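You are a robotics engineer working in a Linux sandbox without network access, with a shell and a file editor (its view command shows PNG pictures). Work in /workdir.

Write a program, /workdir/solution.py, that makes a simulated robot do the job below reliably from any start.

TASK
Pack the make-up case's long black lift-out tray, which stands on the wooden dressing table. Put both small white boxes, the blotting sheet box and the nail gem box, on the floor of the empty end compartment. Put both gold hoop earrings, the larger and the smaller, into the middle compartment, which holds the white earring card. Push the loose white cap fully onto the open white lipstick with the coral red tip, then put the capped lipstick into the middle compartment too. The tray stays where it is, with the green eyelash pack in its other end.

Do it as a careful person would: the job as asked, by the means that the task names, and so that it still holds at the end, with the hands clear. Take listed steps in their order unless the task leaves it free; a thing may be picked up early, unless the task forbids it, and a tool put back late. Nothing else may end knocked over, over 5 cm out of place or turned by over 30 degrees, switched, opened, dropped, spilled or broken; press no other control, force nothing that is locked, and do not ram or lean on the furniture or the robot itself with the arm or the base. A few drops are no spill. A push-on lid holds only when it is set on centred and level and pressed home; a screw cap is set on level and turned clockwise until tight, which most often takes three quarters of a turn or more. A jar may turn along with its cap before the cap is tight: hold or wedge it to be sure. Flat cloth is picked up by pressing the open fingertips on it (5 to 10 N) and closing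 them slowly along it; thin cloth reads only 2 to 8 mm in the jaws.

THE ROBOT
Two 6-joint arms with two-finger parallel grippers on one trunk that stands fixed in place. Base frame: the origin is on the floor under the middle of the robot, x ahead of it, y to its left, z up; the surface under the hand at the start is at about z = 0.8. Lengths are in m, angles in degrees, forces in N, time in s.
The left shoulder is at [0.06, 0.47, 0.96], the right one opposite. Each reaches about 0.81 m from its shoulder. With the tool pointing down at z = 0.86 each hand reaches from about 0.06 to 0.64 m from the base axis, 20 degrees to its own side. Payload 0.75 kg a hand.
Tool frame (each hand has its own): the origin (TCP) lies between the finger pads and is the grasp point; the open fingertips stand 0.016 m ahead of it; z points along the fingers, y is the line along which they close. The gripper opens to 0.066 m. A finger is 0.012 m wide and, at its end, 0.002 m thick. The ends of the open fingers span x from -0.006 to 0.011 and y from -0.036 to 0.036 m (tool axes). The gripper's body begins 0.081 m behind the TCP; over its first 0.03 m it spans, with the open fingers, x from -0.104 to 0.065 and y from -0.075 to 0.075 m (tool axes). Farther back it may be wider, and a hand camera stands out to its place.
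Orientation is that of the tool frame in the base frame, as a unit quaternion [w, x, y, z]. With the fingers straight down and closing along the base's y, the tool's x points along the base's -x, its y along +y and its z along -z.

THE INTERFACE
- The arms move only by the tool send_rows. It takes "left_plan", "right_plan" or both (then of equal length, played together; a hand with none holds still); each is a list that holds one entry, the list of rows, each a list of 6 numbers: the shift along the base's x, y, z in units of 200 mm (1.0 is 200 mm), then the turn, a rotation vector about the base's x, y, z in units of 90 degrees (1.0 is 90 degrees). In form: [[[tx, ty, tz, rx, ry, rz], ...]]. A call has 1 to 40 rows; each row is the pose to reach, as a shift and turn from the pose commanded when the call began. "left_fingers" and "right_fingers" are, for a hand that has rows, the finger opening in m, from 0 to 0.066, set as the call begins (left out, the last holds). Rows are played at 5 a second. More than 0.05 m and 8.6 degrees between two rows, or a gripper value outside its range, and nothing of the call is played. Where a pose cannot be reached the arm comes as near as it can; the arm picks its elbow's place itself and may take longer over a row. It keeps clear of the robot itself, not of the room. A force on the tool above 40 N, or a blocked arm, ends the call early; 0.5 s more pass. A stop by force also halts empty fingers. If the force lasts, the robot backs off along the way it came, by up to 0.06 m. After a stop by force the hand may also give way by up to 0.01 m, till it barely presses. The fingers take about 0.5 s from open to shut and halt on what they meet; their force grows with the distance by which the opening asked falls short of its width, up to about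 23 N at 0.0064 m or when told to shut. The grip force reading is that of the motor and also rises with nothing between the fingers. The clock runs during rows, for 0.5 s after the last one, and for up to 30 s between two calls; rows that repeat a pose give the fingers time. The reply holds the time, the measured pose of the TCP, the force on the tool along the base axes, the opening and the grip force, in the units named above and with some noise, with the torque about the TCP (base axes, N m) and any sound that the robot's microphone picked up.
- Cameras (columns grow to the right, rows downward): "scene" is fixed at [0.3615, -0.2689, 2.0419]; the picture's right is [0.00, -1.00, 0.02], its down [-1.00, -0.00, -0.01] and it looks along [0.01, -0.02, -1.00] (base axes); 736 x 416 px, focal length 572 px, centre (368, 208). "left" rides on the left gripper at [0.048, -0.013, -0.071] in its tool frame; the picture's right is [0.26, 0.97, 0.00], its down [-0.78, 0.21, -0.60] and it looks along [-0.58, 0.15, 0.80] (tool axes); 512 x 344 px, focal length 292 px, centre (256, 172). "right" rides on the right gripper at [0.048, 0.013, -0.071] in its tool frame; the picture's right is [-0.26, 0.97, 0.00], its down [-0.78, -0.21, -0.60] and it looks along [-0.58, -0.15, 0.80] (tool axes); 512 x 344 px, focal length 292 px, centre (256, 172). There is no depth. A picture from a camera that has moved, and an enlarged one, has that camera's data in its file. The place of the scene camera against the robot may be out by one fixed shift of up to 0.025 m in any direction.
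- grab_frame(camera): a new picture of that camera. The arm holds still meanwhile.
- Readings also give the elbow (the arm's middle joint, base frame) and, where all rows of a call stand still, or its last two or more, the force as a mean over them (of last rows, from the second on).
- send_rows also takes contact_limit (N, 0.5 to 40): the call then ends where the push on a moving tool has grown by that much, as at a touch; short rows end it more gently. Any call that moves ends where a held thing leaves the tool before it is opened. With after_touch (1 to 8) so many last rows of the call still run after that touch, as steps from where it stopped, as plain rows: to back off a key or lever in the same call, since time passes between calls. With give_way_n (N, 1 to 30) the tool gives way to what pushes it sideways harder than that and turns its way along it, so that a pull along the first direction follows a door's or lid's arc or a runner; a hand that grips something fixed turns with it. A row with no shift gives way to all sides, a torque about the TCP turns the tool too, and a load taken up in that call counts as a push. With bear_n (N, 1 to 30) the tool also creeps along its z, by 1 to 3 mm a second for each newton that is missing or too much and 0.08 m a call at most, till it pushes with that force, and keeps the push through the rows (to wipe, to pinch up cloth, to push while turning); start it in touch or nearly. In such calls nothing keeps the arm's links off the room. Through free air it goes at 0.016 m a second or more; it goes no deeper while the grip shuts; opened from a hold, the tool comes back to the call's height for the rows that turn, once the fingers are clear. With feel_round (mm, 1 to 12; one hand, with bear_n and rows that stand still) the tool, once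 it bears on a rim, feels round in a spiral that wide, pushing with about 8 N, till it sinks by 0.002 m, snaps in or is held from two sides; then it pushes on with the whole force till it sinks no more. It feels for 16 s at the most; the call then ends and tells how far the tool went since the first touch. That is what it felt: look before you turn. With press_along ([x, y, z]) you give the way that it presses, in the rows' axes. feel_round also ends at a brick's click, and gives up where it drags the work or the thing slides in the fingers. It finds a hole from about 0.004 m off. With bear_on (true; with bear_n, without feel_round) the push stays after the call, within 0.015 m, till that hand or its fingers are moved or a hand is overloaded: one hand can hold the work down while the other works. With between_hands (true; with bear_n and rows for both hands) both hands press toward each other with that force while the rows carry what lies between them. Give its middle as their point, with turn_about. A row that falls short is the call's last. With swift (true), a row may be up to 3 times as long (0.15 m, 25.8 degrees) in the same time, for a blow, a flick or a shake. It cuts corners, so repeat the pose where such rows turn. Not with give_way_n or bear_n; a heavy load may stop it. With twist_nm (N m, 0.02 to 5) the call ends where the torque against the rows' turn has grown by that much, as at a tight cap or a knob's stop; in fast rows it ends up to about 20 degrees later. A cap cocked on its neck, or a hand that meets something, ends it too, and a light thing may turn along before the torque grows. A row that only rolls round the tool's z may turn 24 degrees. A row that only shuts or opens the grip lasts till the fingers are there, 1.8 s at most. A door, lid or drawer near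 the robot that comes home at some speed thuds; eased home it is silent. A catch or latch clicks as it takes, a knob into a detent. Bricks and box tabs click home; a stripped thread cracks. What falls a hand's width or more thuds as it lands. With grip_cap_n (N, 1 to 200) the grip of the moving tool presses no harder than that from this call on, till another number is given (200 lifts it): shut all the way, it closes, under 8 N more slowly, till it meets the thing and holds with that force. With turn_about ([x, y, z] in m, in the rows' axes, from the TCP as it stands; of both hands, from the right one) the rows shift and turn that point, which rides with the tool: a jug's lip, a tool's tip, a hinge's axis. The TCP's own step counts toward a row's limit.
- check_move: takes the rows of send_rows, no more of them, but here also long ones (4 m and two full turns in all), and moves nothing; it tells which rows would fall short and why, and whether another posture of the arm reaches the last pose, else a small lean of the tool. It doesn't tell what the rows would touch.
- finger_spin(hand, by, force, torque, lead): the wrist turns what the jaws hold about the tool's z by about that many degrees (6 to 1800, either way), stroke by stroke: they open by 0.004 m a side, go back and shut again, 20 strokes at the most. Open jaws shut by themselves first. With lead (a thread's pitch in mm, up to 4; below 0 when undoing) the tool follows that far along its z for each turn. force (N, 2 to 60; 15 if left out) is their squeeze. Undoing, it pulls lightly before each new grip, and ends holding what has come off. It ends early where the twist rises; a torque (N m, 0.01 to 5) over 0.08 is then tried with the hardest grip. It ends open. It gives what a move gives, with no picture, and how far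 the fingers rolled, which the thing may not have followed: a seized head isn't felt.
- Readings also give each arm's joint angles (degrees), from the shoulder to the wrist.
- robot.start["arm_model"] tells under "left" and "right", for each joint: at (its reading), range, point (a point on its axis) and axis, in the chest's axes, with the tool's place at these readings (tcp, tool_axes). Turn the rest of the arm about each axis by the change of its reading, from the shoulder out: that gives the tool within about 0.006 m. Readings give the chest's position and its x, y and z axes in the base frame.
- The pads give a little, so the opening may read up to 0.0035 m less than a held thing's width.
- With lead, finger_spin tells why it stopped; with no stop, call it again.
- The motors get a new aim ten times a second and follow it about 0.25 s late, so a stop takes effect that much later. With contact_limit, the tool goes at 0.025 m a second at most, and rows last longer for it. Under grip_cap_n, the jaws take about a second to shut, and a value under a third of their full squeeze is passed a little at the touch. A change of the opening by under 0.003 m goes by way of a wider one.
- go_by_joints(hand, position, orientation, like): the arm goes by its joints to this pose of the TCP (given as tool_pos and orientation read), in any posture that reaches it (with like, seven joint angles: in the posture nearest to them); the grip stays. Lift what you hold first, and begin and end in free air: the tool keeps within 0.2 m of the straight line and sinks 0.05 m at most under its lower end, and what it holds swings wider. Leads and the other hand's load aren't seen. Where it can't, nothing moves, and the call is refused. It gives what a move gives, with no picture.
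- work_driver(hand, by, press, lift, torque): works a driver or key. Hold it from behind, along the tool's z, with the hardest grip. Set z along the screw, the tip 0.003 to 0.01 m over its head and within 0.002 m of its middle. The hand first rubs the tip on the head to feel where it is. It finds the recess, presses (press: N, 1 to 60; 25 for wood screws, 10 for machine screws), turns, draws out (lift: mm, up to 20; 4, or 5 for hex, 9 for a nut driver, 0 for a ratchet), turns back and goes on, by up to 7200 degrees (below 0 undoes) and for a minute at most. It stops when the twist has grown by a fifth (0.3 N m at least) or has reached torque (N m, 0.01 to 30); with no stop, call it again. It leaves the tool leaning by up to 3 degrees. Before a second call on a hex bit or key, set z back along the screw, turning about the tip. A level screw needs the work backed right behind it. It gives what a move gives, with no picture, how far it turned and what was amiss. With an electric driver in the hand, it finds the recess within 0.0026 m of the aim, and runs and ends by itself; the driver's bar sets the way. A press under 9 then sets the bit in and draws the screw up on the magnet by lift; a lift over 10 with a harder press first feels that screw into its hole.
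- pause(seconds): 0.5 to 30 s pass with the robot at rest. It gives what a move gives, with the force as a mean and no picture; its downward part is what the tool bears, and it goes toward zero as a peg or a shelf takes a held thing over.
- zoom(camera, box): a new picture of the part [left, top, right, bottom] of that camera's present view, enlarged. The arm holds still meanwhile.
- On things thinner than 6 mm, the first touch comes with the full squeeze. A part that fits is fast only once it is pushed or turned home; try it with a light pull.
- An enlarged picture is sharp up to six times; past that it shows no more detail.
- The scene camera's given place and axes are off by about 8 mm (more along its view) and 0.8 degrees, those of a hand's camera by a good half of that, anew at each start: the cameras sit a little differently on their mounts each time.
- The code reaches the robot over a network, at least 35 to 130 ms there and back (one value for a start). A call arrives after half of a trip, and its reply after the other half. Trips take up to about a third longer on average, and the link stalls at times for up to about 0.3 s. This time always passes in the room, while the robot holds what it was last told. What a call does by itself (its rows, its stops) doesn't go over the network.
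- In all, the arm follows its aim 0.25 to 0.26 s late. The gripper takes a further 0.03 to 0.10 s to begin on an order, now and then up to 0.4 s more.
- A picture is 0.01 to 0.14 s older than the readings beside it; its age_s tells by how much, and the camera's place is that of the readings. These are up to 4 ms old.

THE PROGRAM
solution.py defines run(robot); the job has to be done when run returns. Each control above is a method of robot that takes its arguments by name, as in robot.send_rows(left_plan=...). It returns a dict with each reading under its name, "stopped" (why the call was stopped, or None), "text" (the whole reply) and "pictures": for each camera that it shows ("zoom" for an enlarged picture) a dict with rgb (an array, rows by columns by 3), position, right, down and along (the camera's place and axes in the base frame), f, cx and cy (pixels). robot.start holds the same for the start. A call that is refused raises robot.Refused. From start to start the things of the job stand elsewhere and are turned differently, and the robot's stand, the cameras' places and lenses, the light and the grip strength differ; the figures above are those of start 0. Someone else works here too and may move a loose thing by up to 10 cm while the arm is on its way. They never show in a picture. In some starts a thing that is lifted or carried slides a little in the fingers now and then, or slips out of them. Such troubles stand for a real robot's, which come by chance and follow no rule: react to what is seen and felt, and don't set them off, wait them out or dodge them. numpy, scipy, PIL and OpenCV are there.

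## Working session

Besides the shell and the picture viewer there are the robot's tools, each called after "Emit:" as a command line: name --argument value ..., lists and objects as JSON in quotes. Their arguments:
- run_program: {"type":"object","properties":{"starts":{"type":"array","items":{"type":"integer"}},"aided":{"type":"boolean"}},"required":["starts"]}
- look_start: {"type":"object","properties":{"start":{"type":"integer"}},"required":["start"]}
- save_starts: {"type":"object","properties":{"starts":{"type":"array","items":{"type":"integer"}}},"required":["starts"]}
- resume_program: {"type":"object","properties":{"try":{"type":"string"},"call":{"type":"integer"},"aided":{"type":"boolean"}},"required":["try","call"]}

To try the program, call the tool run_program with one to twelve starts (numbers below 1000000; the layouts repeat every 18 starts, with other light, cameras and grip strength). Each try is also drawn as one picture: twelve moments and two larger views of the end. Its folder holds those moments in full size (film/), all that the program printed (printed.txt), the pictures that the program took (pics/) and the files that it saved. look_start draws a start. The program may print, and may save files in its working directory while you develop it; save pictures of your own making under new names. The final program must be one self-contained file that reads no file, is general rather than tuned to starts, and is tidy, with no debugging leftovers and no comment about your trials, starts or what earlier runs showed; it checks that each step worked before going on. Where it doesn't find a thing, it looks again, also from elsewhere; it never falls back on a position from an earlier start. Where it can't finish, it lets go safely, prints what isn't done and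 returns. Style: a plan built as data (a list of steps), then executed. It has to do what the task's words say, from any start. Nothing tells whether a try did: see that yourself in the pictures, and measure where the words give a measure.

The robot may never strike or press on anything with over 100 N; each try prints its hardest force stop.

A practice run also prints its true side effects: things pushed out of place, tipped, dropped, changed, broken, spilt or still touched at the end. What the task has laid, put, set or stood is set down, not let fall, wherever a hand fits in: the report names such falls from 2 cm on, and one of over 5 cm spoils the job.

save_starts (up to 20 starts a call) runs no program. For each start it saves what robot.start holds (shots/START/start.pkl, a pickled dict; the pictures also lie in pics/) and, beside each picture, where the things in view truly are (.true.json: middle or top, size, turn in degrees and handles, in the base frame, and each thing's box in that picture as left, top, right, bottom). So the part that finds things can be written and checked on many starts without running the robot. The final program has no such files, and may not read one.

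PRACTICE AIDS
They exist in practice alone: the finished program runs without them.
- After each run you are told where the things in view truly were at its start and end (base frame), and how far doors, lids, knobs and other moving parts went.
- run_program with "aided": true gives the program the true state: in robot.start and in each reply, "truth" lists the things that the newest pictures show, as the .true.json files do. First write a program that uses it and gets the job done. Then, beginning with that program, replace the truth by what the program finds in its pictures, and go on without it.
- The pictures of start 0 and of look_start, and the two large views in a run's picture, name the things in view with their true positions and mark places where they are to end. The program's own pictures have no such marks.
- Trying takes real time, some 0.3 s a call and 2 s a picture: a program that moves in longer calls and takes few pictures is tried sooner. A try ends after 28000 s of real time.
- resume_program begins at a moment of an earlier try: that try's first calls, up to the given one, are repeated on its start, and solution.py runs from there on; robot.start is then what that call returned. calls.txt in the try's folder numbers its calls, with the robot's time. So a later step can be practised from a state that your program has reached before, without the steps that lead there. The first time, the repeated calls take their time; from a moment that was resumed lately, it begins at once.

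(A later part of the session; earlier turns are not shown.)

```bash
cd /workdir/dev; cat p3_see.py
```

```text
# ----------------------------------------------------------------------------- shapes

def rectangle(size, z, count=1):
    """Points round a rectangle, `count` on each side."""
    corners = np.array([[1, 1], [-1, 1], [-1, -1], [1, -1], [1, 1]]) * np.array(size[:2]) / 2
    points = np.concatenate([np.linspace(a, b, count, endpoint=False)
                             for a, b in zip(corners, corners[1:])])
    return np.c_[points, np.full(len(points), z)]


def circle(radius, z, count=32):
    angles = np.arange(count) * 2 * np.pi / count
    return np.c_[radius * np.cos(angles), radius * np.sin(angles), np.full(count, z)]


def lathe(*profile):
    """The vertices of a round body from its radii and heights."""
    return np.concatenate([circle(radius, z) for radius, z in profile])


def across_rectangle(size, z, gap, count):
    """Pairs of points just inside and just outside a rectangle."""
    middles = rectangle(size, z, 2 * count)[1::2]
    outward = np.sign(middles) * np.isclose(np.abs(middles), np.r_[size[:2], np.inf] / 2)
    return np.stack([middles - gap * outward, middles + gap * outward], 1)


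# A colour holds weights for the logarithms of red, green and blue. Their sum is at least one
# higher on the thing than beside it, whatever the light and the camera's cast.
DARK = np.array([0, -0.5, -2.0])
BLACK = np.array([-2.0, -0.5, 0])
BRIGHT = np.array([0, 0, 6.0])
PALE = np.array([-4.0, 0, 6.0])
GOLD = np.array([2.0, 2.0, -4.0])
CORAL = np.array([4.0, -4.0, 0])
PINK = np.array([4.0, -8.0, 4.0])
UNSURE, ANY_CHANGE = np.zeros(3), 4.0    # where the colour is unsure, any change of it counts


@dataclass(eq=False)
class Shape:
    """How a thing looks. Its origin is the middle of its foot.

    In each row of the probes the first point has the colour and the others lack it. The solids
    are convex, and the later ones hide the earlier ones; those with a colour are looked for. The
    step and the yaws are those of a search. The slop is how far the outline may be from the
    solids', and the glare is the share of it that can't be made out.
    """
    colour: np.ndarray
    probes: np.ndarray
    solids: list
    step: float
    yaws: np.ndarray = field(default_factory=lambda: np.zeros(1))
    slop: float = 0.0002
    glare: float = 0.0

    @property
    def vertices(self):
        return np.concatenate([vertices for vertices, _ in self.solids])

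    @property
    def size(self):
        return np.abs(self.vertices).max(0) * [2, 2, 1]

    def held_at(self, pose):
        """How a white thing looks at a pose in a hand, whose shadow leaves only its outline."""
        return replace(self, solids=[(transform(pose, vertices), UNSURE)
                                     for vertices, colour in self.solids if colour is PALE])


def finger_body(opening, side, lengths):
    """A finger's four edges as the hand camera sees them, at these lengths from its end."""
    end = np.array([[-0.0047, 0.0016], [-0.0047, 0], [0.0053, 0], [0.0053, 0.0016]])
    growth = np.array([[-0.34, 0.42], [-0.34, 0.08], [0.2, 0.08], [0.2, 0.42]])
    return np.concatenate([
        np.c_[(end + d * growth + [0, opening / 2]) * [1, side], np.full(4, 0.0005 - d)]
        for d in lengths])


def fingers_shape(opening):
    """The two fingers, with probes that lead out of them at their ends and along their edges."""
    pairs = []
    for side, gap in itertools.product((1, -1), (0.0015, 0.004, 0.008)):
        exits = [(0.001, 1, [0, -side, 1]), (0.001, 2, [0, -side, 1])]
        for length in (0.001, 0.008, 0.02):
            exits += [(length, 1, [-1, 0, 0]), (length, 2, [0, -side, 0])]
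        for length, corner, outward in exits:
            ring = finger_body(opening, side, [length])
            pairs += [(ring[corner] + depth * (ring.mean(0) - ring[corner]),
                       ring[corner] + gap * np.array(outward)) for depth in (0.2, 1)]
    solids = [(finger_body(opening, side, [0, 0.03]), BLACK) for side in (1, -1)]
    return Shape(BLACK, np.array(pairs), solids, 0.003, glare=0.35)


HALF_TURN = np.arange(18) * 10 * DEG
TRAY_SHAPE = Shape(
    DARK, np.concatenate([across_rectangle(TRAY_INNER, TRAY_HEIGHT, gap, 5)
                          for gap in (0.003, 0.007, 0.014)]),
    [(rectangle(TRAY_INNER, TRAY_HEIGHT - TRIM_HEIGHT / 3, 12), DARK)],
    0.01, np.arange(36) * 5 * DEG, slop=0.0015)
CARD_SHAPE = Shape(
    BRIGHT / 3, np.concatenate([across_rectangle(CARD, CARD[2], gap, 4) for gap in (0.002, 0.005)]),
    [(rectangle(CARD, CARD[2], 3), BRIGHT / 3)], 0.003, HALF_TURN)
BOX_SHAPE = Shape(
    BRIGHT / 2, across_rectangle(BOX, BOX[2], 0.004, 4),
    [(np.r_[rectangle(BOX, 0), rectangle(BOX, BOX[2])], PALE), (rectangle(BOX, BOX[2]), BRIGHT)],
    0.004, HALF_TURN)
HOOP_SHAPE = Shape(
    GOLD, np.stack([circle(HOOP_RADIUS + gap, HOOP_WIRE / 2, 24)
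                    for gap in (0, -0.0045, 0.0045)], 1),
    [(circle(HOOP_RADIUS + side * HOOP_WIRE / 2, HOOP_WIRE / 2), 1.3 * side * GOLD)
     for side in (1, -1)],
    0.0018, slop=0.001, glare=0.25)
CAP_SHAPE = Shape(
    BRIGHT / 2, np.stack([circle(CAP_RADIUS + gap, CAP_HEIGHT, 16) for gap in (-0.003, 0.003)], 1),
    [(lathe((CAP_RADIUS, 0), (CAP_RADIUS, CAP_HEIGHT)), PALE),
     (circle(CAP_RADIUS, CAP_HEIGHT), BRIGHT)],
    0.002)
BASE = lathe((BASE_RADIUS, 0), (BASE_RADIUS, BASE_HEIGHT))
SLEEVE = lathe((SLEEVE_RADIUS, BASE_HEIGHT), (SLEEVE_RADIUS, SLEEVE_TOP))
BULLET = lathe((BULLET_RADIUS, SLEEVE_TOP), (BULLET_RADIUS, BULLET_SHOULDER), (0.002, BULLET_TOP))
LIPSTICK_SHAPE = Shape(
    CORAL, np.stack([circle(radius, 0.056, 12) for radius in (0.0025, 0.011)], 1),
    [(BASE, None), (SLEEVE, GOLD), (BULLET, CORAL)], 0.002, glare=0.1)
CAPPED_SHAPE = Shape(
    CAP_SHAPE.colour, CAP_SHAPE.probes + [0, 0, BASE_HEIGHT],
    [(BASE, None)] + [(vertices + [0, 0, BASE_HEIGHT], colour)
                      for vertices, colour in CAP_SHAPE.solids],
    0.002, glare=0.15)


# ----------------------------------------------------------------------------- pictures

@dataclass
class Sighting:
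    """A fitted pose, with the shares of the outline that were in view and that matched.

    The surprise is the distance from the expected pose, in standard deviations.
    """
    pose: np.ndarray
    covariance: np.ndarray
    in_view: float = 0.0
    matched: float = 0.0
    surprise: float = 0.0

    @property
    def quality(self):
        return self.matched * min(1.0, self.in_view / 0.5)


class Picture:
    """A picture in which shapes are sought.

    `locate` gives its camera's pose as now known, and the doubt is that of the camera's height.
    """

    random = np.random.default_rng(0)

    def __init__(self, camera, data, locate, doubt=0.015):
        self.camera, self.locate, self.doubt = camera, locate, doubt
        self.rgb = cv2.GaussianBlur(data["rgb"].astype(np.float32), (0, 0), 0.6)
        self.focal, self.centre = data["f"], np.array([data["cx"], data["cy"]]) - 0.5
        self.size = np.array(self.rgb.shape[1::-1])
        self.hidden = np.zeros(self.rgb.shape[:2], np.uint8)
        self.blocks = []

    def pixels(self, points):
        """Where points in the camera's frame appear."""
        return self.centre + self.focal * points[..., :2] / np.maximum(points[..., 2:], 1e-3)

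    def seen_from(self, poses):
        return inverse(self.locate()) @ poses

    def hide(self, pose, vertices):
        """Ignore what lies behind a convex body."""
        points = transform(self.seen_from(pose), vertices)
        hull = cv2.convexHull(self.pixels(points[points[:, 2] > 0.005]).round().astype(np.int32))
        cv2.fillConvexPoly(self.hidden, hull, 1)
        cv2.polylines(self.hidden, [hull], True, 1, int(self.focal / 45))

    def hide_outline(self, shape, pose):
        """Ignore the outline of a thing that is near a pose."""
        pose = self.track(shape, pose, np.diag(np.repeat([0.002, 0.04], 3))).pose
        points = transform(self.seen_from(pose), self.outline(shape, pose)[0])
        for pixel, depth in zip(self.pixels(points).round().astype(int).tolist(), points[:, 2]):
            cv2.circle(self.hidden, pixel, int(1 + 0.0015 * self.focal / depth), 1, -1)

    def sample(self, image, pixels):
        """The image's values at the pixels; not a number where nothing is seen."""
        image = image.astype(np.float32)
        image[self.hidden > 0] = np.nan
        where = np.clip(pixels, -9, 9999).astype(np.float32).reshape(len(pixels), -1, 2)
        values = cv2.remap(image, where, None, cv2.INTER_LINEAR, borderValue=(np.nan,) * 4)
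        return values.reshape(pixels.shape[:-1] + image.shape[2:])

    def tint(self, colour):
        return np.log(self.rgb + 10) @ colour

    def tint_at(self, colour, points):
        pixels = self.pixels(transform(inverse(self.locate()), points))
        return self.sample(self.tint(colour), pixels)

    def shows(self, points, cameras=None):
        """Whether points are in plain view, from this camera's pose or from each of others."""
        cameras = self.locate()[None] if cameras is None else cameras
        shown = self.sample(self.hidden, self.pixels(transform(inverse(cameras), points))) == 0
        for block in self.blocks:
            shown &= ~block.cuts(place_of(cameras)[:, None], points)
        return shown

    def scores(self, shape, poses):
        """For each pose, the share of the shape's probes that see what they should."""
        tint, probes, scores = self.tint(shape.colour), shape.probes.astype(np.float32), []
        poses = self.seen_from(poses).astype(np.float32)
        for batch in np.array_split(poses, 1 + len(poses) // 4000):
            pixels = self.pixels(transform(batch, probes.reshape(-1, 3)))
            values = self.sample(tint, pixels).reshape(len(batch), *probes.shape[:2])
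            contrast = np.nan_to_num(values[..., 0] - values[..., 1:].max(-1))
            scores.append(np.clip(contrast, -0.3, 1).mean(1))
        return np.concatenate(scores)

    def scan(self, shape, low, high, z=TABLE, count=4):
        """The likeliest upright poses of a shape between two corners, well apart."""
        x, y = grid(*(np.arange(a, b, shape.step) for a, b in zip(low, high)))
        middle = np.c_[x, y, np.full(len(x), z + shape.probes[..., 2].mean())]
        pixels = self.pixels(transform(inverse(self.locate()), middle))
        keep = np.all(np.abs(pixels - self.size / 2) < self.size / 2, -1)
        if not keep.any():
            return []
        places = shift(x[keep], y[keep], z)
        scores = np.array([self.scores(shape, places @ turn(2, yaw)) for yaw in shape.yaws])
        yaws, scores, poses = shape.yaws[scores.argmax(0)], scores.max(0), []
        while len(poses) < count and scores.max() > 0.15:
            best = scores.argmax()
            poses.append(places[best] @ turn(2, yaws[best]))
            scores[norm(place_of(places) - place_of(places[best])) < 6 * shape.step] = 0
        return poses

    def home_in(self, shape, pose, spread):
        """The pose that suits the probes best; the spread's columns are its likely errors."""
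        best = np.zeros((1, spread.shape[1]))
        for scale, kept in ((1.4, 20), (0.6, 10), (0.3, 5), (0.15, 2), (0.07, 1)):
            steps = scale * self.random.standard_normal((1500 // len(best), *best.shape))
            tries = np.concatenate([best, *(best + steps)])
            scores = self.scores(shape, pose @ twist(tries @ spread.T))
            best = tries[np.argsort(0.004 * norm(tries) ** 2 - scores)[:kept]]
        return best[0]

    def outline(self, shape, pose):
        """Points on the shape's outline, with their outward normals in the picture and colours."""
        parts, local = [], self.seen_from(pose)
        for vertices, colour in shape.solids:
            vertices = vertices[transform(local, vertices)[:, 2] > 0.02]
            if colour is None or len(vertices) < 3:
                continue
            corners = self.pixels(transform(local, vertices)).astype(np.float32)
            order = cv2.convexHull(corners, returnPoints=False)[:, 0]
            corners, loop = corners[order], vertices[np.r_[order, order[0]]]
            normals = (np.roll(corners, -1, 0) - corners)[:, ::-1] * [1, -1]
            lengths = norm(normals) + 1e-9
            normals /= lengths[:, None]
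            for index, (points, *rest) in enumerate(parts):
                offsets = self.pixels(transform(local, points))[:, None] - corners
                clear = (offsets * normals).sum(-1).max(-1) > 1.5
                parts[index] = [column[clear] for column in (points, *rest)]
            distance = norm(transform(local, vertices).mean(0))
            way = np.r_[0, np.cumsum(lengths)] * distance / self.focal
            marks = np.arange(shape.step / 4, way[-1], shape.step / 2)
            points = np.stack([np.interp(marks, way, column) for column in loop.T], -1)
            parts.append([points, normals[np.searchsorted(way, marks) - 1],
                          np.tile(colour, (len(points), 1))])
        nothing = [np.zeros((0, n)) for n in (3, 2, 3)]
        return [np.concatenate(column) for column in zip(*parts)] or nothing

    def edges(self, pixels, normals, colours, reach):
        """The best edge along each normal, whether it is in view, and whether it is there."""
        steps = np.arange(-int(2 * reach) - 5, int(2 * reach) + 6) / 2
        profiles = self.sample(self.rgb, pixels[:, None] + steps[:, None] * normals[:, None])
        in_view = ~np.isnan(profiles[:, np.abs(steps) <= 2]).any((1, 2))
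        changes = np.nan_to_num(np.log((profiles[:, 2:-8] + 10) / (profiles[:, 8:-2] + 10)))
        drops = np.where(colours.any(-1)[:, None], (changes * colours[:, None]).sum(-1),
                         ANY_CHANGE * norm(changes))
        best = (np.tanh(drops / 3) * (1 - 0.4 * (steps[5:-5] / reach) ** 2)).argmax(1)
        rows, near = np.arange(len(best))[:, None], best[:, None] + np.arange(1, 9)
        steepness = np.nan_to_num(norm(np.diff(profiles, axis=1))[rows, near]) ** 3 + 1e-9
        offsets = ((steps[near] + 0.25) * steepness).sum(1) / steepness.sum(1)
        found = in_view & (drops[rows[:, 0], best] > 0.6)
        return pixels + offsets[:, None] * normals, in_view, found

    def fit(self, shape, pose, spread, guess=None):
        """Fit the shape's outline to the picture's edges, with the pose and spread as the prior."""
        size, local = spread.shape[1], self.seen_from(pose)
        x = np.zeros(size) if guess is None else guess
        nudges = np.r_[np.zeros((1, size)), 1e-3 * np.eye(size)]
        step = shape.step * self.focal / norm(place_of(local))
        for reach in np.maximum(step * np.array([1.3, 0.7, 0.3]), [3, 2.5, 2]):
            now = pose @ twist(spread @ x)
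            points, normals, colours = self.outline(shape, now)
            if not len(points):
                return Sighting(now, spread @ spread.T)
            pixels = self.pixels(transform(self.seen_from(now), points))
            edges, in_view, found = self.edges(pixels, normals, colours, reach)
            for block in self.blocks:
                in_view &= ~block.cuts(place_of(self.locate()), transform(now, points))
            for _ in range(4):
                moved = self.pixels(transform(local @ twist((x + nudges) @ spread.T), points))
                misses = ((moved - edges) * normals).sum(-1)
                slopes = (misses[1:] - misses[0]) / 1e-3
                weights = (found & in_view) / (1 + (3 * misses[0] / reach) ** 2)
                stiffness = (slopes * weights) @ slopes.T + np.eye(size)
                x = x - np.linalg.solve(stiffness, (slopes * weights) @ misses[0] + x)
        matched = found & in_view & (np.abs(misses[0]) < max(1.0, 0.6 * reach))
        return Sighting(pose @ twist(spread @ x), spread @ inverse(stiffness) @ spread.T,
                        in_view.mean(), matched.sum() / max(1, in_view.sum()) / (1 - shape.glare),
                        norm(x))

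    def track(self, shape, pose, spread):
        """Find a shape that is known to be near a pose."""
        return self.fit(shape, pose, spread, self.home_in(shape, pose, spread))

    def find(self, shape, low, high, z=TABLE):
        """Sightings of an upright shape between two corners, the best first."""
        aside, tilt = 2 * shape.step + self.doubt, 2 * self.doubt
        spread = np.diag([aside, aside, self.doubt, tilt, tilt, 0.2 * (len(shape.yaws) > 1)])
        sightings = [self.fit(shape, pose, spread) for pose in self.scan(shape, low, high, z)]
        return sorted(sightings, key=lambda sighting: -sighting.quality)

    def find_case(self):
        """The middle of the case whose silhouette best covers what is pink, and how well."""
        pixels = np.stack(grid(*(np.arange(2, size, 4) for size in self.size)), -1)
        tint = self.sample(cv2.GaussianBlur(self.tint(PINK), (0, 0), 1.5), pixels)
        pink = np.nan_to_num(np.clip(2 * (tint - np.nanmedian(tint) - 0.6), -1, 1))
        camera = self.locate()
        rays = np.c_[(pixels - self.centre) / self.focal, np.ones(len(pixels))]
        ends = transform(camera, 3 * rays)

        def middle(x, y, yaw):
            return shift(x, y, TABLE + CASE[2] / 2) @ turn(2, yaw)

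        def covered(values):
            return pink[Block(middle(*values), CASE - CASE_FRAME).cuts(place_of(camera), ends)]

        best = differential_evolution(lambda values: -covered(values).sum(),
                                      [(0.55, 0.9), (-0.7, 0.7), (-0.3, 0.3)],
                                      popsize=10, tol=0.002, polish=False, seed=self.random)
        return middle(*best.x), np.mean(covered(best.x))


def find_tumbled(pictures, shape, place, allowed):
    """The pose round a place, at any height and tilt, that suits all the pictures best."""
    random, reach = Picture.random, 0.07
    x, y, rise, heading, tilt, yaw = random.uniform(
        [-reach, -reach, 0, 0, -0.1, 0], [reach, reach, 1, 2 * np.pi, 1.4, 2 * np.pi],
        (400000, 6)).T
    lowest = np.sin(tilt) * shape.size[1] / 2
    height = TABLE + lowest + rise * (TRAY_HEIGHT + 0.003 - lowest)
    poses = (shift(place[0] + x, place[1] + y, height)
             @ turn(2, heading) @ turn(0, tilt) @ turn(2, yaw))
    spread = shape.step * np.r_[1, 1, 2, np.full(3, 3 / shape.size[1])]
    for kept, scale in ((600, 1.5), (200, 1), (60, 0.6), (20, 0.3), (5, 0.15), (1, 0)):
        poses = poses[allowed(place_of(poses))]
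        scores = sum(picture.scores(shape, poses) for picture in pictures)
        poses = poses[np.argsort(-scores)[:kept]]
        steps = scale * spread * random.standard_normal((kept * 60, 6))
        poses = np.r_[poses, np.repeat(poses, 60, 0) @ twist(steps)]
    return poses[0]
```

```bash
cd /workdir/dev; cat build.sh; cat hook.py hook2.py x_deep.py t_ring.py; ls ../runs | tail -12
```

```text
#!/bin/bash
# build.sh [extra parts...]
cd /workdir/dev; cat p1_kin.py p2_arm.py p3_see.py p4_world.py $(ls p5_job.py 2>/dev/null) "$@" > ../solution.py; python -m py_compile ../solution.py && wc -l ../solution.py


import pickle, time, os
class Proxy:
    def __init__(s,robot):
        s.r=robot; s.start=robot.start; s.Refused=robot.Refused; s.log=[('start',{},robot.start)]; s.T={}; s.t=0; s.n=0; s.note(robot.start)
    def note(s,r):
        s.t=r.get('time',s.t)
        for t in r.get('truth',[]): s.T[t['name'] if t['name']!='hoop earring' else 'hoop%d'%round(t['size'][0]*1000)]=t
    def __getattr__(s,n):
        def f(**k):
            r=getattr(s.r,n)(**k); s.n+=1; s.note(r)
            if 'pictures' in r and r['pictures']:
                s.log.append((n,k,dict(r,pictures={c:dict(d,rgb=cv2.imencode('.jpg',d['rgb'][...,::-1],[1,97])[1]) for c,d in r['pictures'].items()})))
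            else: s.log.append((n,k,r))
            if r['stopped']: dbg('STOP',r['stopped'])
            for l in r.get('text','').split('\n'):
                if 'sound' in l.lower() or 'heard' in l.lower() or 'click' in l.lower(): dbg('SOUND',l)
            return r
        return f
PX=None
def dbg(*a):
    with open('debug.txt','a') as f: print('[%d %.0f]'%(PX.n,PX.t),*a,file=f)
def mm(v): return (np.array(v)*1e3).round(1)
def overlay(pic,shape,pose,name):
    im=pic.rgb.clip(0,255).astype('u1')[...,::-1].copy(); im[pic.hidden>0,0]=120
    for u in pic.pixels(transform(pic.seen_from(pose),pic.outline(shape,pose)[0])):
        if abs(u).max()<5000: cv2.circle(im,(int(u[0]*16),int(u[1]*16)),8,(0,255,0),-1,cv2.LINE_AA,4)
    cv2.putText(im,name,(3,14),0,.5,(0,255,255),1); cv2.imwrite('ov_%04d_%s.jpg'%(PX.n,name.split(' q')[0].replace(' ','_')),im)
_fit=Picture.fit
def fit(s,*a,**k):
    r=_fit(s,*a,**k); Picture.last=r; return r
Picture.fit=fit
_obs=Thing.observe
def observe(s,pic,least=0.55,guess=None):
    b=pic.seen_from(s.pose()); r=_obs(s,pic,least,guess); g=Picture.last
    dbg('  obs',pic.camera,s.name,'OK' if r else 'NO','%.2f/%.2f'%(g.matched,g.in_view),'moved',mm(place_of(inverse(b)@pic.seen_from(s.pose()))),'at',mm(s.place()))
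    if s.name not in('tray','earring card') or not r: overlay(pic,s.shape,s.pose() if r else g.pose,'%s q%.2f'%(s.name,g.quality))
    return r
Thing.observe=observe
def traced(cls,*names):
    for n in names:
        def w(s,*a,_f=getattr(cls,n),_n=n,**k):
            dbg(_n,*[getattr(x,'name',getattr(x,'side',x if isinstance(x,str) else '')) for x in a])
            try: return _f(s,*a,**k)
            except Trouble as e: dbg('TROUBLE in',_n,e); raise
        setattr(cls,n,w)
traced(Workplace,'survey','find_tray','calibrate','search','search_tumbled')
def hooked(main):
    def run(robot):
        global PX
        PX=robot=Proxy(robot); np.set_printoptions(precision=2,suppress=True,linewidth=170); t0=time.process_time()
        try: main(robot)
        finally: pickle.dump(robot.log,open('log.pkl','wb')); dbg('cpu',time.process_time()-t0)
    return run

TN={'first box':['blotting sheet box','nail gem box'],'second box':['blotting sheet box','nail gem box'],'first hoop':['hoop60','hoop62'],'second hoop':['hoop60','hoop62'],'cap':['lipstick cap'],'lipstick':['lipstick'],'tray':['lift-out tray'],'earring card':['earring card']}
def truth_of(name,place):
    c=[PX.T[n] for n in TN[name] if n in PX.T]
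    return min(c,key=lambda t: norm(np.array(t['centre'][:2])-place[:2])) if c else None
def tdiff(name,pose,h=0):
    p=transform(pose,np.array([[0,0,h]]))[0]; t=truth_of(name,p)
    return '' if t is None else 'err %s tyaw %.0f yaw %.0f ttilt %s'%(mm(p-t['centre']),t.get('yaw',0),yaw_of(pose)/DEG,t.get('tilt'))
def observe(s,pic,least=0.55,guess=None):
    b=pic.seen_from(s.pose()); r=_obs(s,pic,least,guess); g=Picture.last
    dbg('  obs',pic.camera,s.name,'OK' if r else 'NO','%.2f/%.2f'%(g.matched,g.in_view),'moved',mm(place_of(inverse(b)@pic.seen_from(s.pose()))),'at',mm(s.place()),tdiff(s.name,s.pose(),s.shape.size[2]/2),'lean %.0f'%(lean_of(s.pose())/DEG))
    if s.name!='earring card' or not r: overlay(pic,s.shape,s.pose() if r else g.pose,'%s q%.2f'%(s.name,g.quality))
    return r
Thing.observe=observe
def wrap(cls,name,after):
    f=getattr(cls,name)
    def w(s,*a,**k):
        r=f(s,*a,**k); after(s,r,*a,**k); return r
    setattr(cls,name,w)
def missed(tag):
    def f(arm,r,pose,*a,**k): d=difference(pose,arm.pose()); dbg('   ',tag,mm(d[:3]),(d[3:]/DEG).round(1),'z',mm(arm.pose()[2,3]),'F',arm.reply[arm.side+'_contact_force'])
    return f
wrap(Arm,'lower',missed('lower')); wrap(Arm,'settle',missed('settle'))
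wrap(Arm,'set_fingers',lambda a,r,o,*q: dbg('    fingers',o,'->',a.opening,a.reply[a.side+'_finger_force'],'z',mm(a.pose()[2,3])))
wrap(Arm,'press',lambda a,r,f: dbg('    press',f,mm(place_of(a.pose())),'F',a.reply[a.side+'_contact_force']))
wrap(Hands,'choose',lambda s,r,t,*a: dbg('  choose',t.name,r and (r[0].side,'lean %.0f'%(np.sign(r[3][2,0])*lean_of(r[3])/DEG),r[0].chain.joints(t.pose()@r[2]@r[3])/DEG)))
wrap(Job,'lies_in',lambda s,r,t,c: t.known and dbg('  in',t.name,r,mm(place_of(s.in_tray(t))),'%.1f'%(yaw_of(s.in_tray(t))/DEG)))
wrap(Workplace,'hand_picture',lambda s,r,*a,**k: setattr(Picture,'latest',r))
wrap(Workplace,'sightings',lambda s,r,t,p,lo,hi,*a: hi[0]-lo[0]>.04 and dbg('  sightings',t.name,p.camera,[('%.2f/%.2f'%(g.matched,g.in_view),*mm(place_of(g.pose)).round().tolist()) for g in r[:3]]))
def report_held(s,arm,r,tag):
    pic=Picture.latest; sh=arm.held.shape.held_at(arm.hold); h=inverse(arm.pose())@r.pose@arm.hold; d=untwist(h@inverse(arm.hold)); t=truth_of(arm.held.name,place_of(arm.pose()))
    dbg('  '+tag,arm.held.name,'%.2f/%.2f'%(r.matched,r.in_view),'slid',mm(d[:3]),(d[3:]/DEG).round(1),'open',arm.opening,'| nominal',tdiff(arm.held.name,arm.pose()@arm.hold,arm.held.shape.size[2]/2),'tilt',t and t['tilt'],'vs %.0f'%(lean_of(arm.pose()@arm.hold)/DEG))
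    overlay(pic,sh,r.pose,'held q%.2f'%r.quality)
_sh=Hands.see_held
def see_held(s,arm):
    r=_sh(s,arm); report_held(s,arm,r,'held'); return r
Hands.see_held=see_held
_ch=Hands.check_hold
def check_hold(s,arm):
    t=truth_of(arm.held.name,place_of(arm.pose())); dbg('  hold',arm.held.name,arm.opening,tdiff(arm.held.name,arm.pose()@arm.hold,arm.held.shape.size[2]/2),'tilt',t and t['tilt'],'vs %.0f'%(lean_of(arm.pose()@arm.hold)/DEG))
    _ch(s,arm)
Hands.check_hold=check_hold
_slide=Arm.slide
def slide(s,pose,pace=.5):
    r=_slide(s,pose,pace); PX.log[-1][1]['miss']=difference(pose,s.pose()); return r
Arm.slide=slide
traced(Hands,'pick_up','put_in_tray','recover','let_go'); traced(Job,'measure')
_co=carry_out
def carry_out(job,step):
    dbg('=== STEP',step.text); r=_co(job,step); dbg('=== done'); return r
_print=print
def print(*a,**k):
    _print(*a,**k)
    if 'file' not in k: dbg('PRINT',*a)
run=hooked(run)
_look=Workplace.hand_picture
def hand_picture(s,arm,data,q=None,**k):
    p=_look(s,arm,data,q,**k)
    if data is not arm.first_picture and q is None:
        PX.log[-1][1]['meta']=dict(cam=p.locate(),hand=arm.pose(),opening=arm.opening,hold=arm.hold,held=arm.held and arm.held.name,things={t.name:t.pose() for t in [s.tray,s.card,*s.things.values()] if t.known},case=s.case,truth=dict(PX.T))
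    return p
Workplace.hand_picture=hand_picture

_sf=Workplace.study_fingers
def study_fingers(s,arm,shots):
    r=_sf(s,arm,shots); dbg('  fingers',arm.side,r,'%.2f'%Picture.last.quality,mm(s.estimate[arm.side][13:16])); return r
Workplace.study_fingers=study_fingers

def ring_truth(job,arm,tag):
    t=truth_of(arm.held.name,place_of(arm.pose())); tr=PX.T.get('lift-out tray')
    if not (t and tr): return
    T=shift(*tr['centre'][:2],TABLE)@turn(2,yaw_of(job.tray.pose()))
    dbg('   RING',tag,'in tray',mm(transform(inverse(T),np.array([t['centre']]))[0]),'tilt',t['tilt'],'tips',mm(place_of(inverse(job.tray.pose())@arm.pose())),'open',arm.opening,'inhand',mm(arm.pose()[:3,:3].T@(transform(job.tray.pose()@inverse(T),np.array([t['centre']]))[0]-place_of(arm.pose()@arm.hold@shift(z=.0013)))))
JOB=[]
wrap(Workplace,'__init__',lambda s,r,*a: JOB.append(s))
wrap(Job,'way_to_rest',lambda s,r,arm,*a: dbg('  way',r and [mm(place_of(inverse(s.tray.pose())@h@arm.hold)) for h in r]))
_sf2=Arm.set_fingers
def sf2(a,*x):
    if a.held and 'hoop' in a.held.name: ring_truth(JOB[0],a,'before')
    _sf2(a,*x)
    if a.held and 'hoop' in a.held.name: ring_truth(JOB[0],a,'fingers %s'%(x,))
Arm.set_fingers=sf2

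def experiment(robot):
    job=Job(robot); job.get_ready(); execute(job,PLAN[3:5]); job.withdraw()
run=hooked(experiment)
import re,sys,glob
for run in sorted(glob.glob('/workdir/runs/%s_*/debug.txt'%sys.argv[1])):
    out=''
    for l in open(run):
        if 'choose' in l and 'hoop' in l and '(' in l: out+='\n  '+re.sub("[(',]|lean ",'',l.split('(')[1].split('array')[0])
        if 'RING before' in l: out+=' | '+re.sub(r'\s+',' ',l.split('in tray')[1].strip())
        if 'STOP' in l or 'PRINT' in l: out+=' !!'+l.split(']')[0]+l[-70:].strip()[:40]
    print(run.split('/')[-2],out)
031_start107
031_start108
031_start109
032_start101
034_start101
034_start22
034_start26
034_start30
034_start32
034_start35
034_start39
034_start43
```

```bash
cd /workdir/dev; cat sim.py | head -120; cat ../runs/034_start32/debug.txt | cut -c1-190 | tail -70
```

```text
"""logic-level simulation: perfect kinematics, truth instead of vision"""
from off import *
import off
exec(open('/workdir/dev/p5_job.py').read())
from truth import *
from fake import Fake
NAMES=dict(zip(['first box','second box','first hoop','second hoop','cap','lipstick'],['blotting sheet box','nail gem box','hoop60','hoop62','lipstick cap','lipstick']))
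def simulate(s,seed=0,jitter=0.0,verbose=False):
    rng=np.random.default_rng(seed); T=layout(s); rob=Fake(s); log=[]
    Arm.PLAY=np.full(6,1e-6); Arm.PLAY_BY_LOAD=Arm.SAG_BY_LOAD=np.zeros(6); Arm.learn_play=lambda *a: None
    names=dict(NAMES)
    if seed%2: names['first box'],names['second box']=names['second box'],names['first box']
    if seed//2%2: names['first hoop'],names['second hoop']=names['second hoop'],names['first hoop']
    true={n:tpose(T[t]) for n,t in names.items()}; tray=tpose(T['lift-out tray']); true['tray']=tray; true['earring card']=tpose(T.get('earring card',T['lift-out tray']),FLOOR)
    case=tpose(T['case'])@shift(z=.2275)
    if jitter:
        n=list(names)[rng.integers(6)]
        for _ in range(100):
            a=rng.uniform(0,7); p=shift(jitter*np.cos(a),jitter*np.sin(a))@true[n]; r=.045 if 'box' in n else .03 if 'hoop' in n else .012
            if Block(tray,np.r_[TRAY_OUTER,.1]).distance(place_of(p))>r+.01 and Block(case,CASE).distance(place_of(p))>r+.01 and p[0,3]>T['lipstick cap']['centre'][0]-.06+r and all(norm(place_of(p)-place_of(true[m]))>r+.05 for m in names if m!=n): true[n]=p; log.append('moved %s to %s'%(n,place_of(p)[:2])); break
    class J(Job):
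        def find_tray(j):
            j.case=case; j.tray.assume(tray,.001)
            for a in j.arms: j.park(a)
        def place_case(j): pass
        def study_fingers(j,*a): return True
        def study_card(j,arm,shun): j.card.assume(true['earring card'],.001); j.go_and_see([arm],*j.top_views(MIDDLE,[.2])); return [(arm.first_picture,arm.q)]
        def spot(j,thing,pic,place,*a): return Sighting(true[thing.name],None,1,1)
        def leads(j,thing): yield place_of(true[thing.name])
        def holds(j,arm): return True
        def note_slide(j,arm): pass
        def note_loss(j,arm): t=arm.held; Job.note_loss(j,arm); true[t.name]=t.pose()
        def push_box_aside(j,b): Job.push_box_aside(j,b); true[b.name]=shift(*rng.normal(0,.0007,2))@b.pose()
        def pick_up(j,t,c):
            if c: log.append('%s%.0f'%(c[0].side[0],lean_of(c[3])/DEG))
            j.w=GRASPS[t.shape].width; return Job.pick_up(j,t,c)
    j=J(rob)
    for st in PLAN: st.action=getattr(J,st.action.__name__)
    def observe(t,pic,*a,**k): return not (t.shape is LIPSTICK_SHAPE and any('snap' in a.sounds for a in j.arms))
    Thing.observe=observe
    def setf(a,o,*q): a.opening_=max(o,getattr(j,'w',0)) if o==0 else o; a.opening=a.opening_; rob.r=dict(rob.r); rob.r[a.side+'_opening']=a.opening
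    Arm.set_fingers=setf
    def press(a,f): a.sounds='snap'
    Arm.press=press
    G=globals(); G['print']=lambda *a: log.append(' '.join(map(str,a))); G['Job_']=Job
    t0=time.time(); j.get_ready(); log.append('ready '+''.join(a.side[0] for a in j.ready_arms)); ok=not execute(j,PLAN)
    for a in j.arms: j.park(a)
    del G['print']; print(s,seed,'OK' if ok else 'FAIL','t=%.0f'%rob.t,'cpu %.0f'%(time.time()-t0),' | '.join(l[:120] for l in log),flush=True)
if __name__=='__main__':
    for s in eval(sys.argv[1]):
        for seed in eval(sys.argv[2]): simulate(s,seed,float(sys.argv[3]) if len(sys.argv)>3 else 0)
[142 252]    RING before in tray [-10.1  23.9  23. ] tilt 13 tips [11.2  8.5  6. ] open 0.0036 inhand [-2.9 -2.2 -5. ]
[143 254]     fingers 0.014 -> 0.0135 0.0 z 806.0
[143 254]    RING fingers (0.014,) in tray [-10.1  22.9   5. ] tilt 0 tips [11.7  8.8  6. ] open 0.0135 inhand [ 4.5 -2.7 11.4]
[145 257]     fingers 0.066 -> 0.0653 0.0 z 903.7
[145 257] search first hoop
[148 263]   sightings first hoop right [('1.26/1.00', 390.0, -36.0, 803.0)]
[148 263]   obs right first hoop OK 1.27/1.00 moved [ 0.1  0.1 -0. ] at [390.2 -36.3 803. ] err [-3.8 -2.3 -1.3] tyaw 11 yaw -0 ttilt 0 lean 0
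[148 263]   in first hoop True [-10.4  24.    3. ] 90.3
[148 263] === done
[148 263] === STEP put the second hoop into the middle compartment
[148 263] search second hoop
[150 266]   sightings second hoop right [('1.10/1.00', 471.0, -322.0, 805.0)]
[150 266]   obs right second hoop OK 1.12/1.00 moved [ 1.9 -0.3  0. ] at [ 472.9 -322.5  800. ] err [-7.1 -1.5 -1.3] tyaw -104 yaw -0 ttilt 0 lean 0
[150 266]   in second hoop False [275.3 108.4   0. ] 90.3
[150 266]   in first hoop True [-10.4  24.    3. ] 90.3
[150 266]   in second hoop False [275.3 108.4   0. ] 90.3
[150 266]   choose second hoop ('right', 'lean -5', array([ 19.01,  35.53,  94.7 ,   6.33,  48.32, -75.14]))
[150 266] pick_up second hoop 
[152 271]   obs right second hoop OK 0.97/0.83 moved [0.1 0.  0.1] at [ 472.9 -322.4  800. ] err [-7.1 -1.4 -1.3] tyaw -104 yaw -0 ttilt 0 lean 0
[153 272]     fingers 0.022 -> 0.0221 0.0 z 895.0
[155 274]   obs right second hoop OK 1.14/0.84 moved [0.1 0.1 0.1] at [ 473.  -322.3  800. ] err [-7.  -1.3 -1.3] tyaw -104 yaw -0 ttilt 0 lean 0
[159 279]     lower [ 0.1 -0.5  4.6] [-0.2 -0.1  0.3] z 800.7 F [5.0, 0.4, 13.4]
[160 280]     fingers 0 -> 0.0023 33.2 z 800.7
[161 282]   hold second hoop 0.0023 err [-6.5 -1.8 -1.5] tyaw -105 yaw 90 ttilt 0 tilt 0 vs 1
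[161 282]   way [array([210.,  75.,  95.]), array([59.5, 74. , 95. ]), array([59.5, 58. , 51. ])]
[164 289]     settle [0.4 1.7 0.4] [0.1 0.1 0.3] z 860.0 F [3.3, 2.7, 6.4]
[165 290]     lower [0.4 0.  0.4] [ 0.2 -0.1  0. ] z 852.0 F [3.1, 4.1, 7.3]
[165 290]   hold second hoop 0.0023 err [-5.  -2.4 -0.9] tyaw -61 yaw 135 ttilt 1 tilt 1 vs 0
[165 290] let_go right
[165 290]    RING before in tray [59.6 58.4 53. ] tilt 1 tips [78.4 37.5 52. ] open 0.0023 inhand [ 0.1  0.1 -0.3]
[166 292]     fingers 0.014 -> 0.0145 0.1 z 852.1
[166 292]    RING fingers (0.014,) in tray [59.6 58.4 53. ] tilt 4 tips [78.9 37.  52.1] open 0.0145 inhand [ 0.  -0.6 -0.3]
[168 295]     fingers 0.066 -> 0.066 0.0 z 948.4
[168 295]   choose second hoop ('right', 'lean -5', array([  42.42,   45.04,   68.76,    5.16,   67.77, -109.24]))
[168 295] pick_up second hoop 
[170 298]   obs right second hoop OK 1.22/0.84 moved [ 0.6 -0.5  0.1] at [ 423.3 -106.2  851. ] err [-5.7 -2.2 -1.3] tyaw -61 yaw 135 ttilt 4 lean 0
[171 299]     fingers 0.016 -> 0.0162 0.0 z 937.1
[173 301]   obs right second hoop OK 1.16/0.81 moved [0.1 0.1 0.1] at [ 423.1 -106.2  851. ] err [-5.9 -2.2 -1.3] tyaw -61 yaw 135 ttilt 4 lean 0
[177 306]     lower [-0.6  0.4  0. ] [-0.2  0.2 -0.2] z 840.1 F [4.0, 2.3, 5.7]
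[178 308]     fingers 0 -> 0.003 33.0 z 838.7
[179 310]   hold second hoop 0.003 err [-3.6 -3.2 -3. ] tyaw -57 yaw 150 ttilt 7 tilt 7 vs 0
[179 310] put_in_tray second hoop  
[180 312]   hold second hoop 0.003 err [-3.4 -3.8 -2.1] tyaw -117 yaw 90 ttilt 8 tilt 8 vs 1
[181 314]     settle [-1.   0.1  0.1] [-0.   0.1 -0.6] z 864.8 F [2.0, 3.9, 6.0]
[188 323]     lower [0.9 0.8 3.3] [ 0.4 -0.2  0.3] z 807.0 F [2.5, 2.2, 6.6]
[188 323]   hold second hoop 0.003 err [-3.5 -3.  -2. ] tyaw -117 yaw 90 ttilt 7 tilt 7 vs 0
[188 323] let_go right
[188 323]    RING before in tray [10.8 23.1 22. ] tilt 7 tips [ 9.4 -3.3  7. ] open 0.003 inhand [-0.5  1.8 -1.3]
[189 324]     fingers 0.014 -> 0.0139 0.0 z 807.5
[189 324]    RING fingers (0.014,) in tray [10.8 24.1  8. ] tilt 5 tips [ 9.3 -3.9  7.5] open 0.0139 inhand [ 1.   0.2 13.1]
[191 328]     fingers 0.066 -> 0.066 0.1 z 902.2
[191 328] search second hoop
[193 330]   sightings second hoop right [('1.11/1.00', 388.0, -59.0, 812.0)]
[193 330]   obs right second hoop OK 1.12/1.00 moved [2.2 2.9 0. ] at [390.3 -56.  803. ] err [-4.7 -1.  -4.3] tyaw -117 yaw 0 ttilt 5 lean 0
[193 330]   in second hoop True [ 9.  24.6  3. ] 90.4
[193 330] === done
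[193 330] recover
[193 330] === STEP put the first hoop into the middle compartment
[193 330] search first hoop
[195 332]   sightings first hoop right [('1.15/1.00', 396.0, -35.0, 804.0)]
[195 332]   obs right first hoop OK 1.17/1.00 moved [ 0.1  0.2 -0. ] at [396.2 -34.5 803. ] err [-4.8 -2.5 -1.3] tyaw 13 yaw -0 ttilt 0 lean 0
[195 332]   in first hoop True [-12.5  30.3   3. ] 90.4
[195 332] === done
[195 332] === STEP put the second hoop into the middle compartment
[195 332] search second hoop
[197 334]   sightings second hoop right [('1.13/1.00', 389.0, -58.0, 812.0)]
[197 334]   obs right second hoop OK 1.16/1.00 moved [2.2 2.8 0. ] at [391.  -55.7 803. ] err [-4.  -0.7 -4.3] tyaw -117 yaw -0 ttilt 5 lean 0
[197 334]   in second hoop True [ 8.6 25.3  3. ] 90.4
[197 334] === done
[198 337] cpu 56.934956514
```

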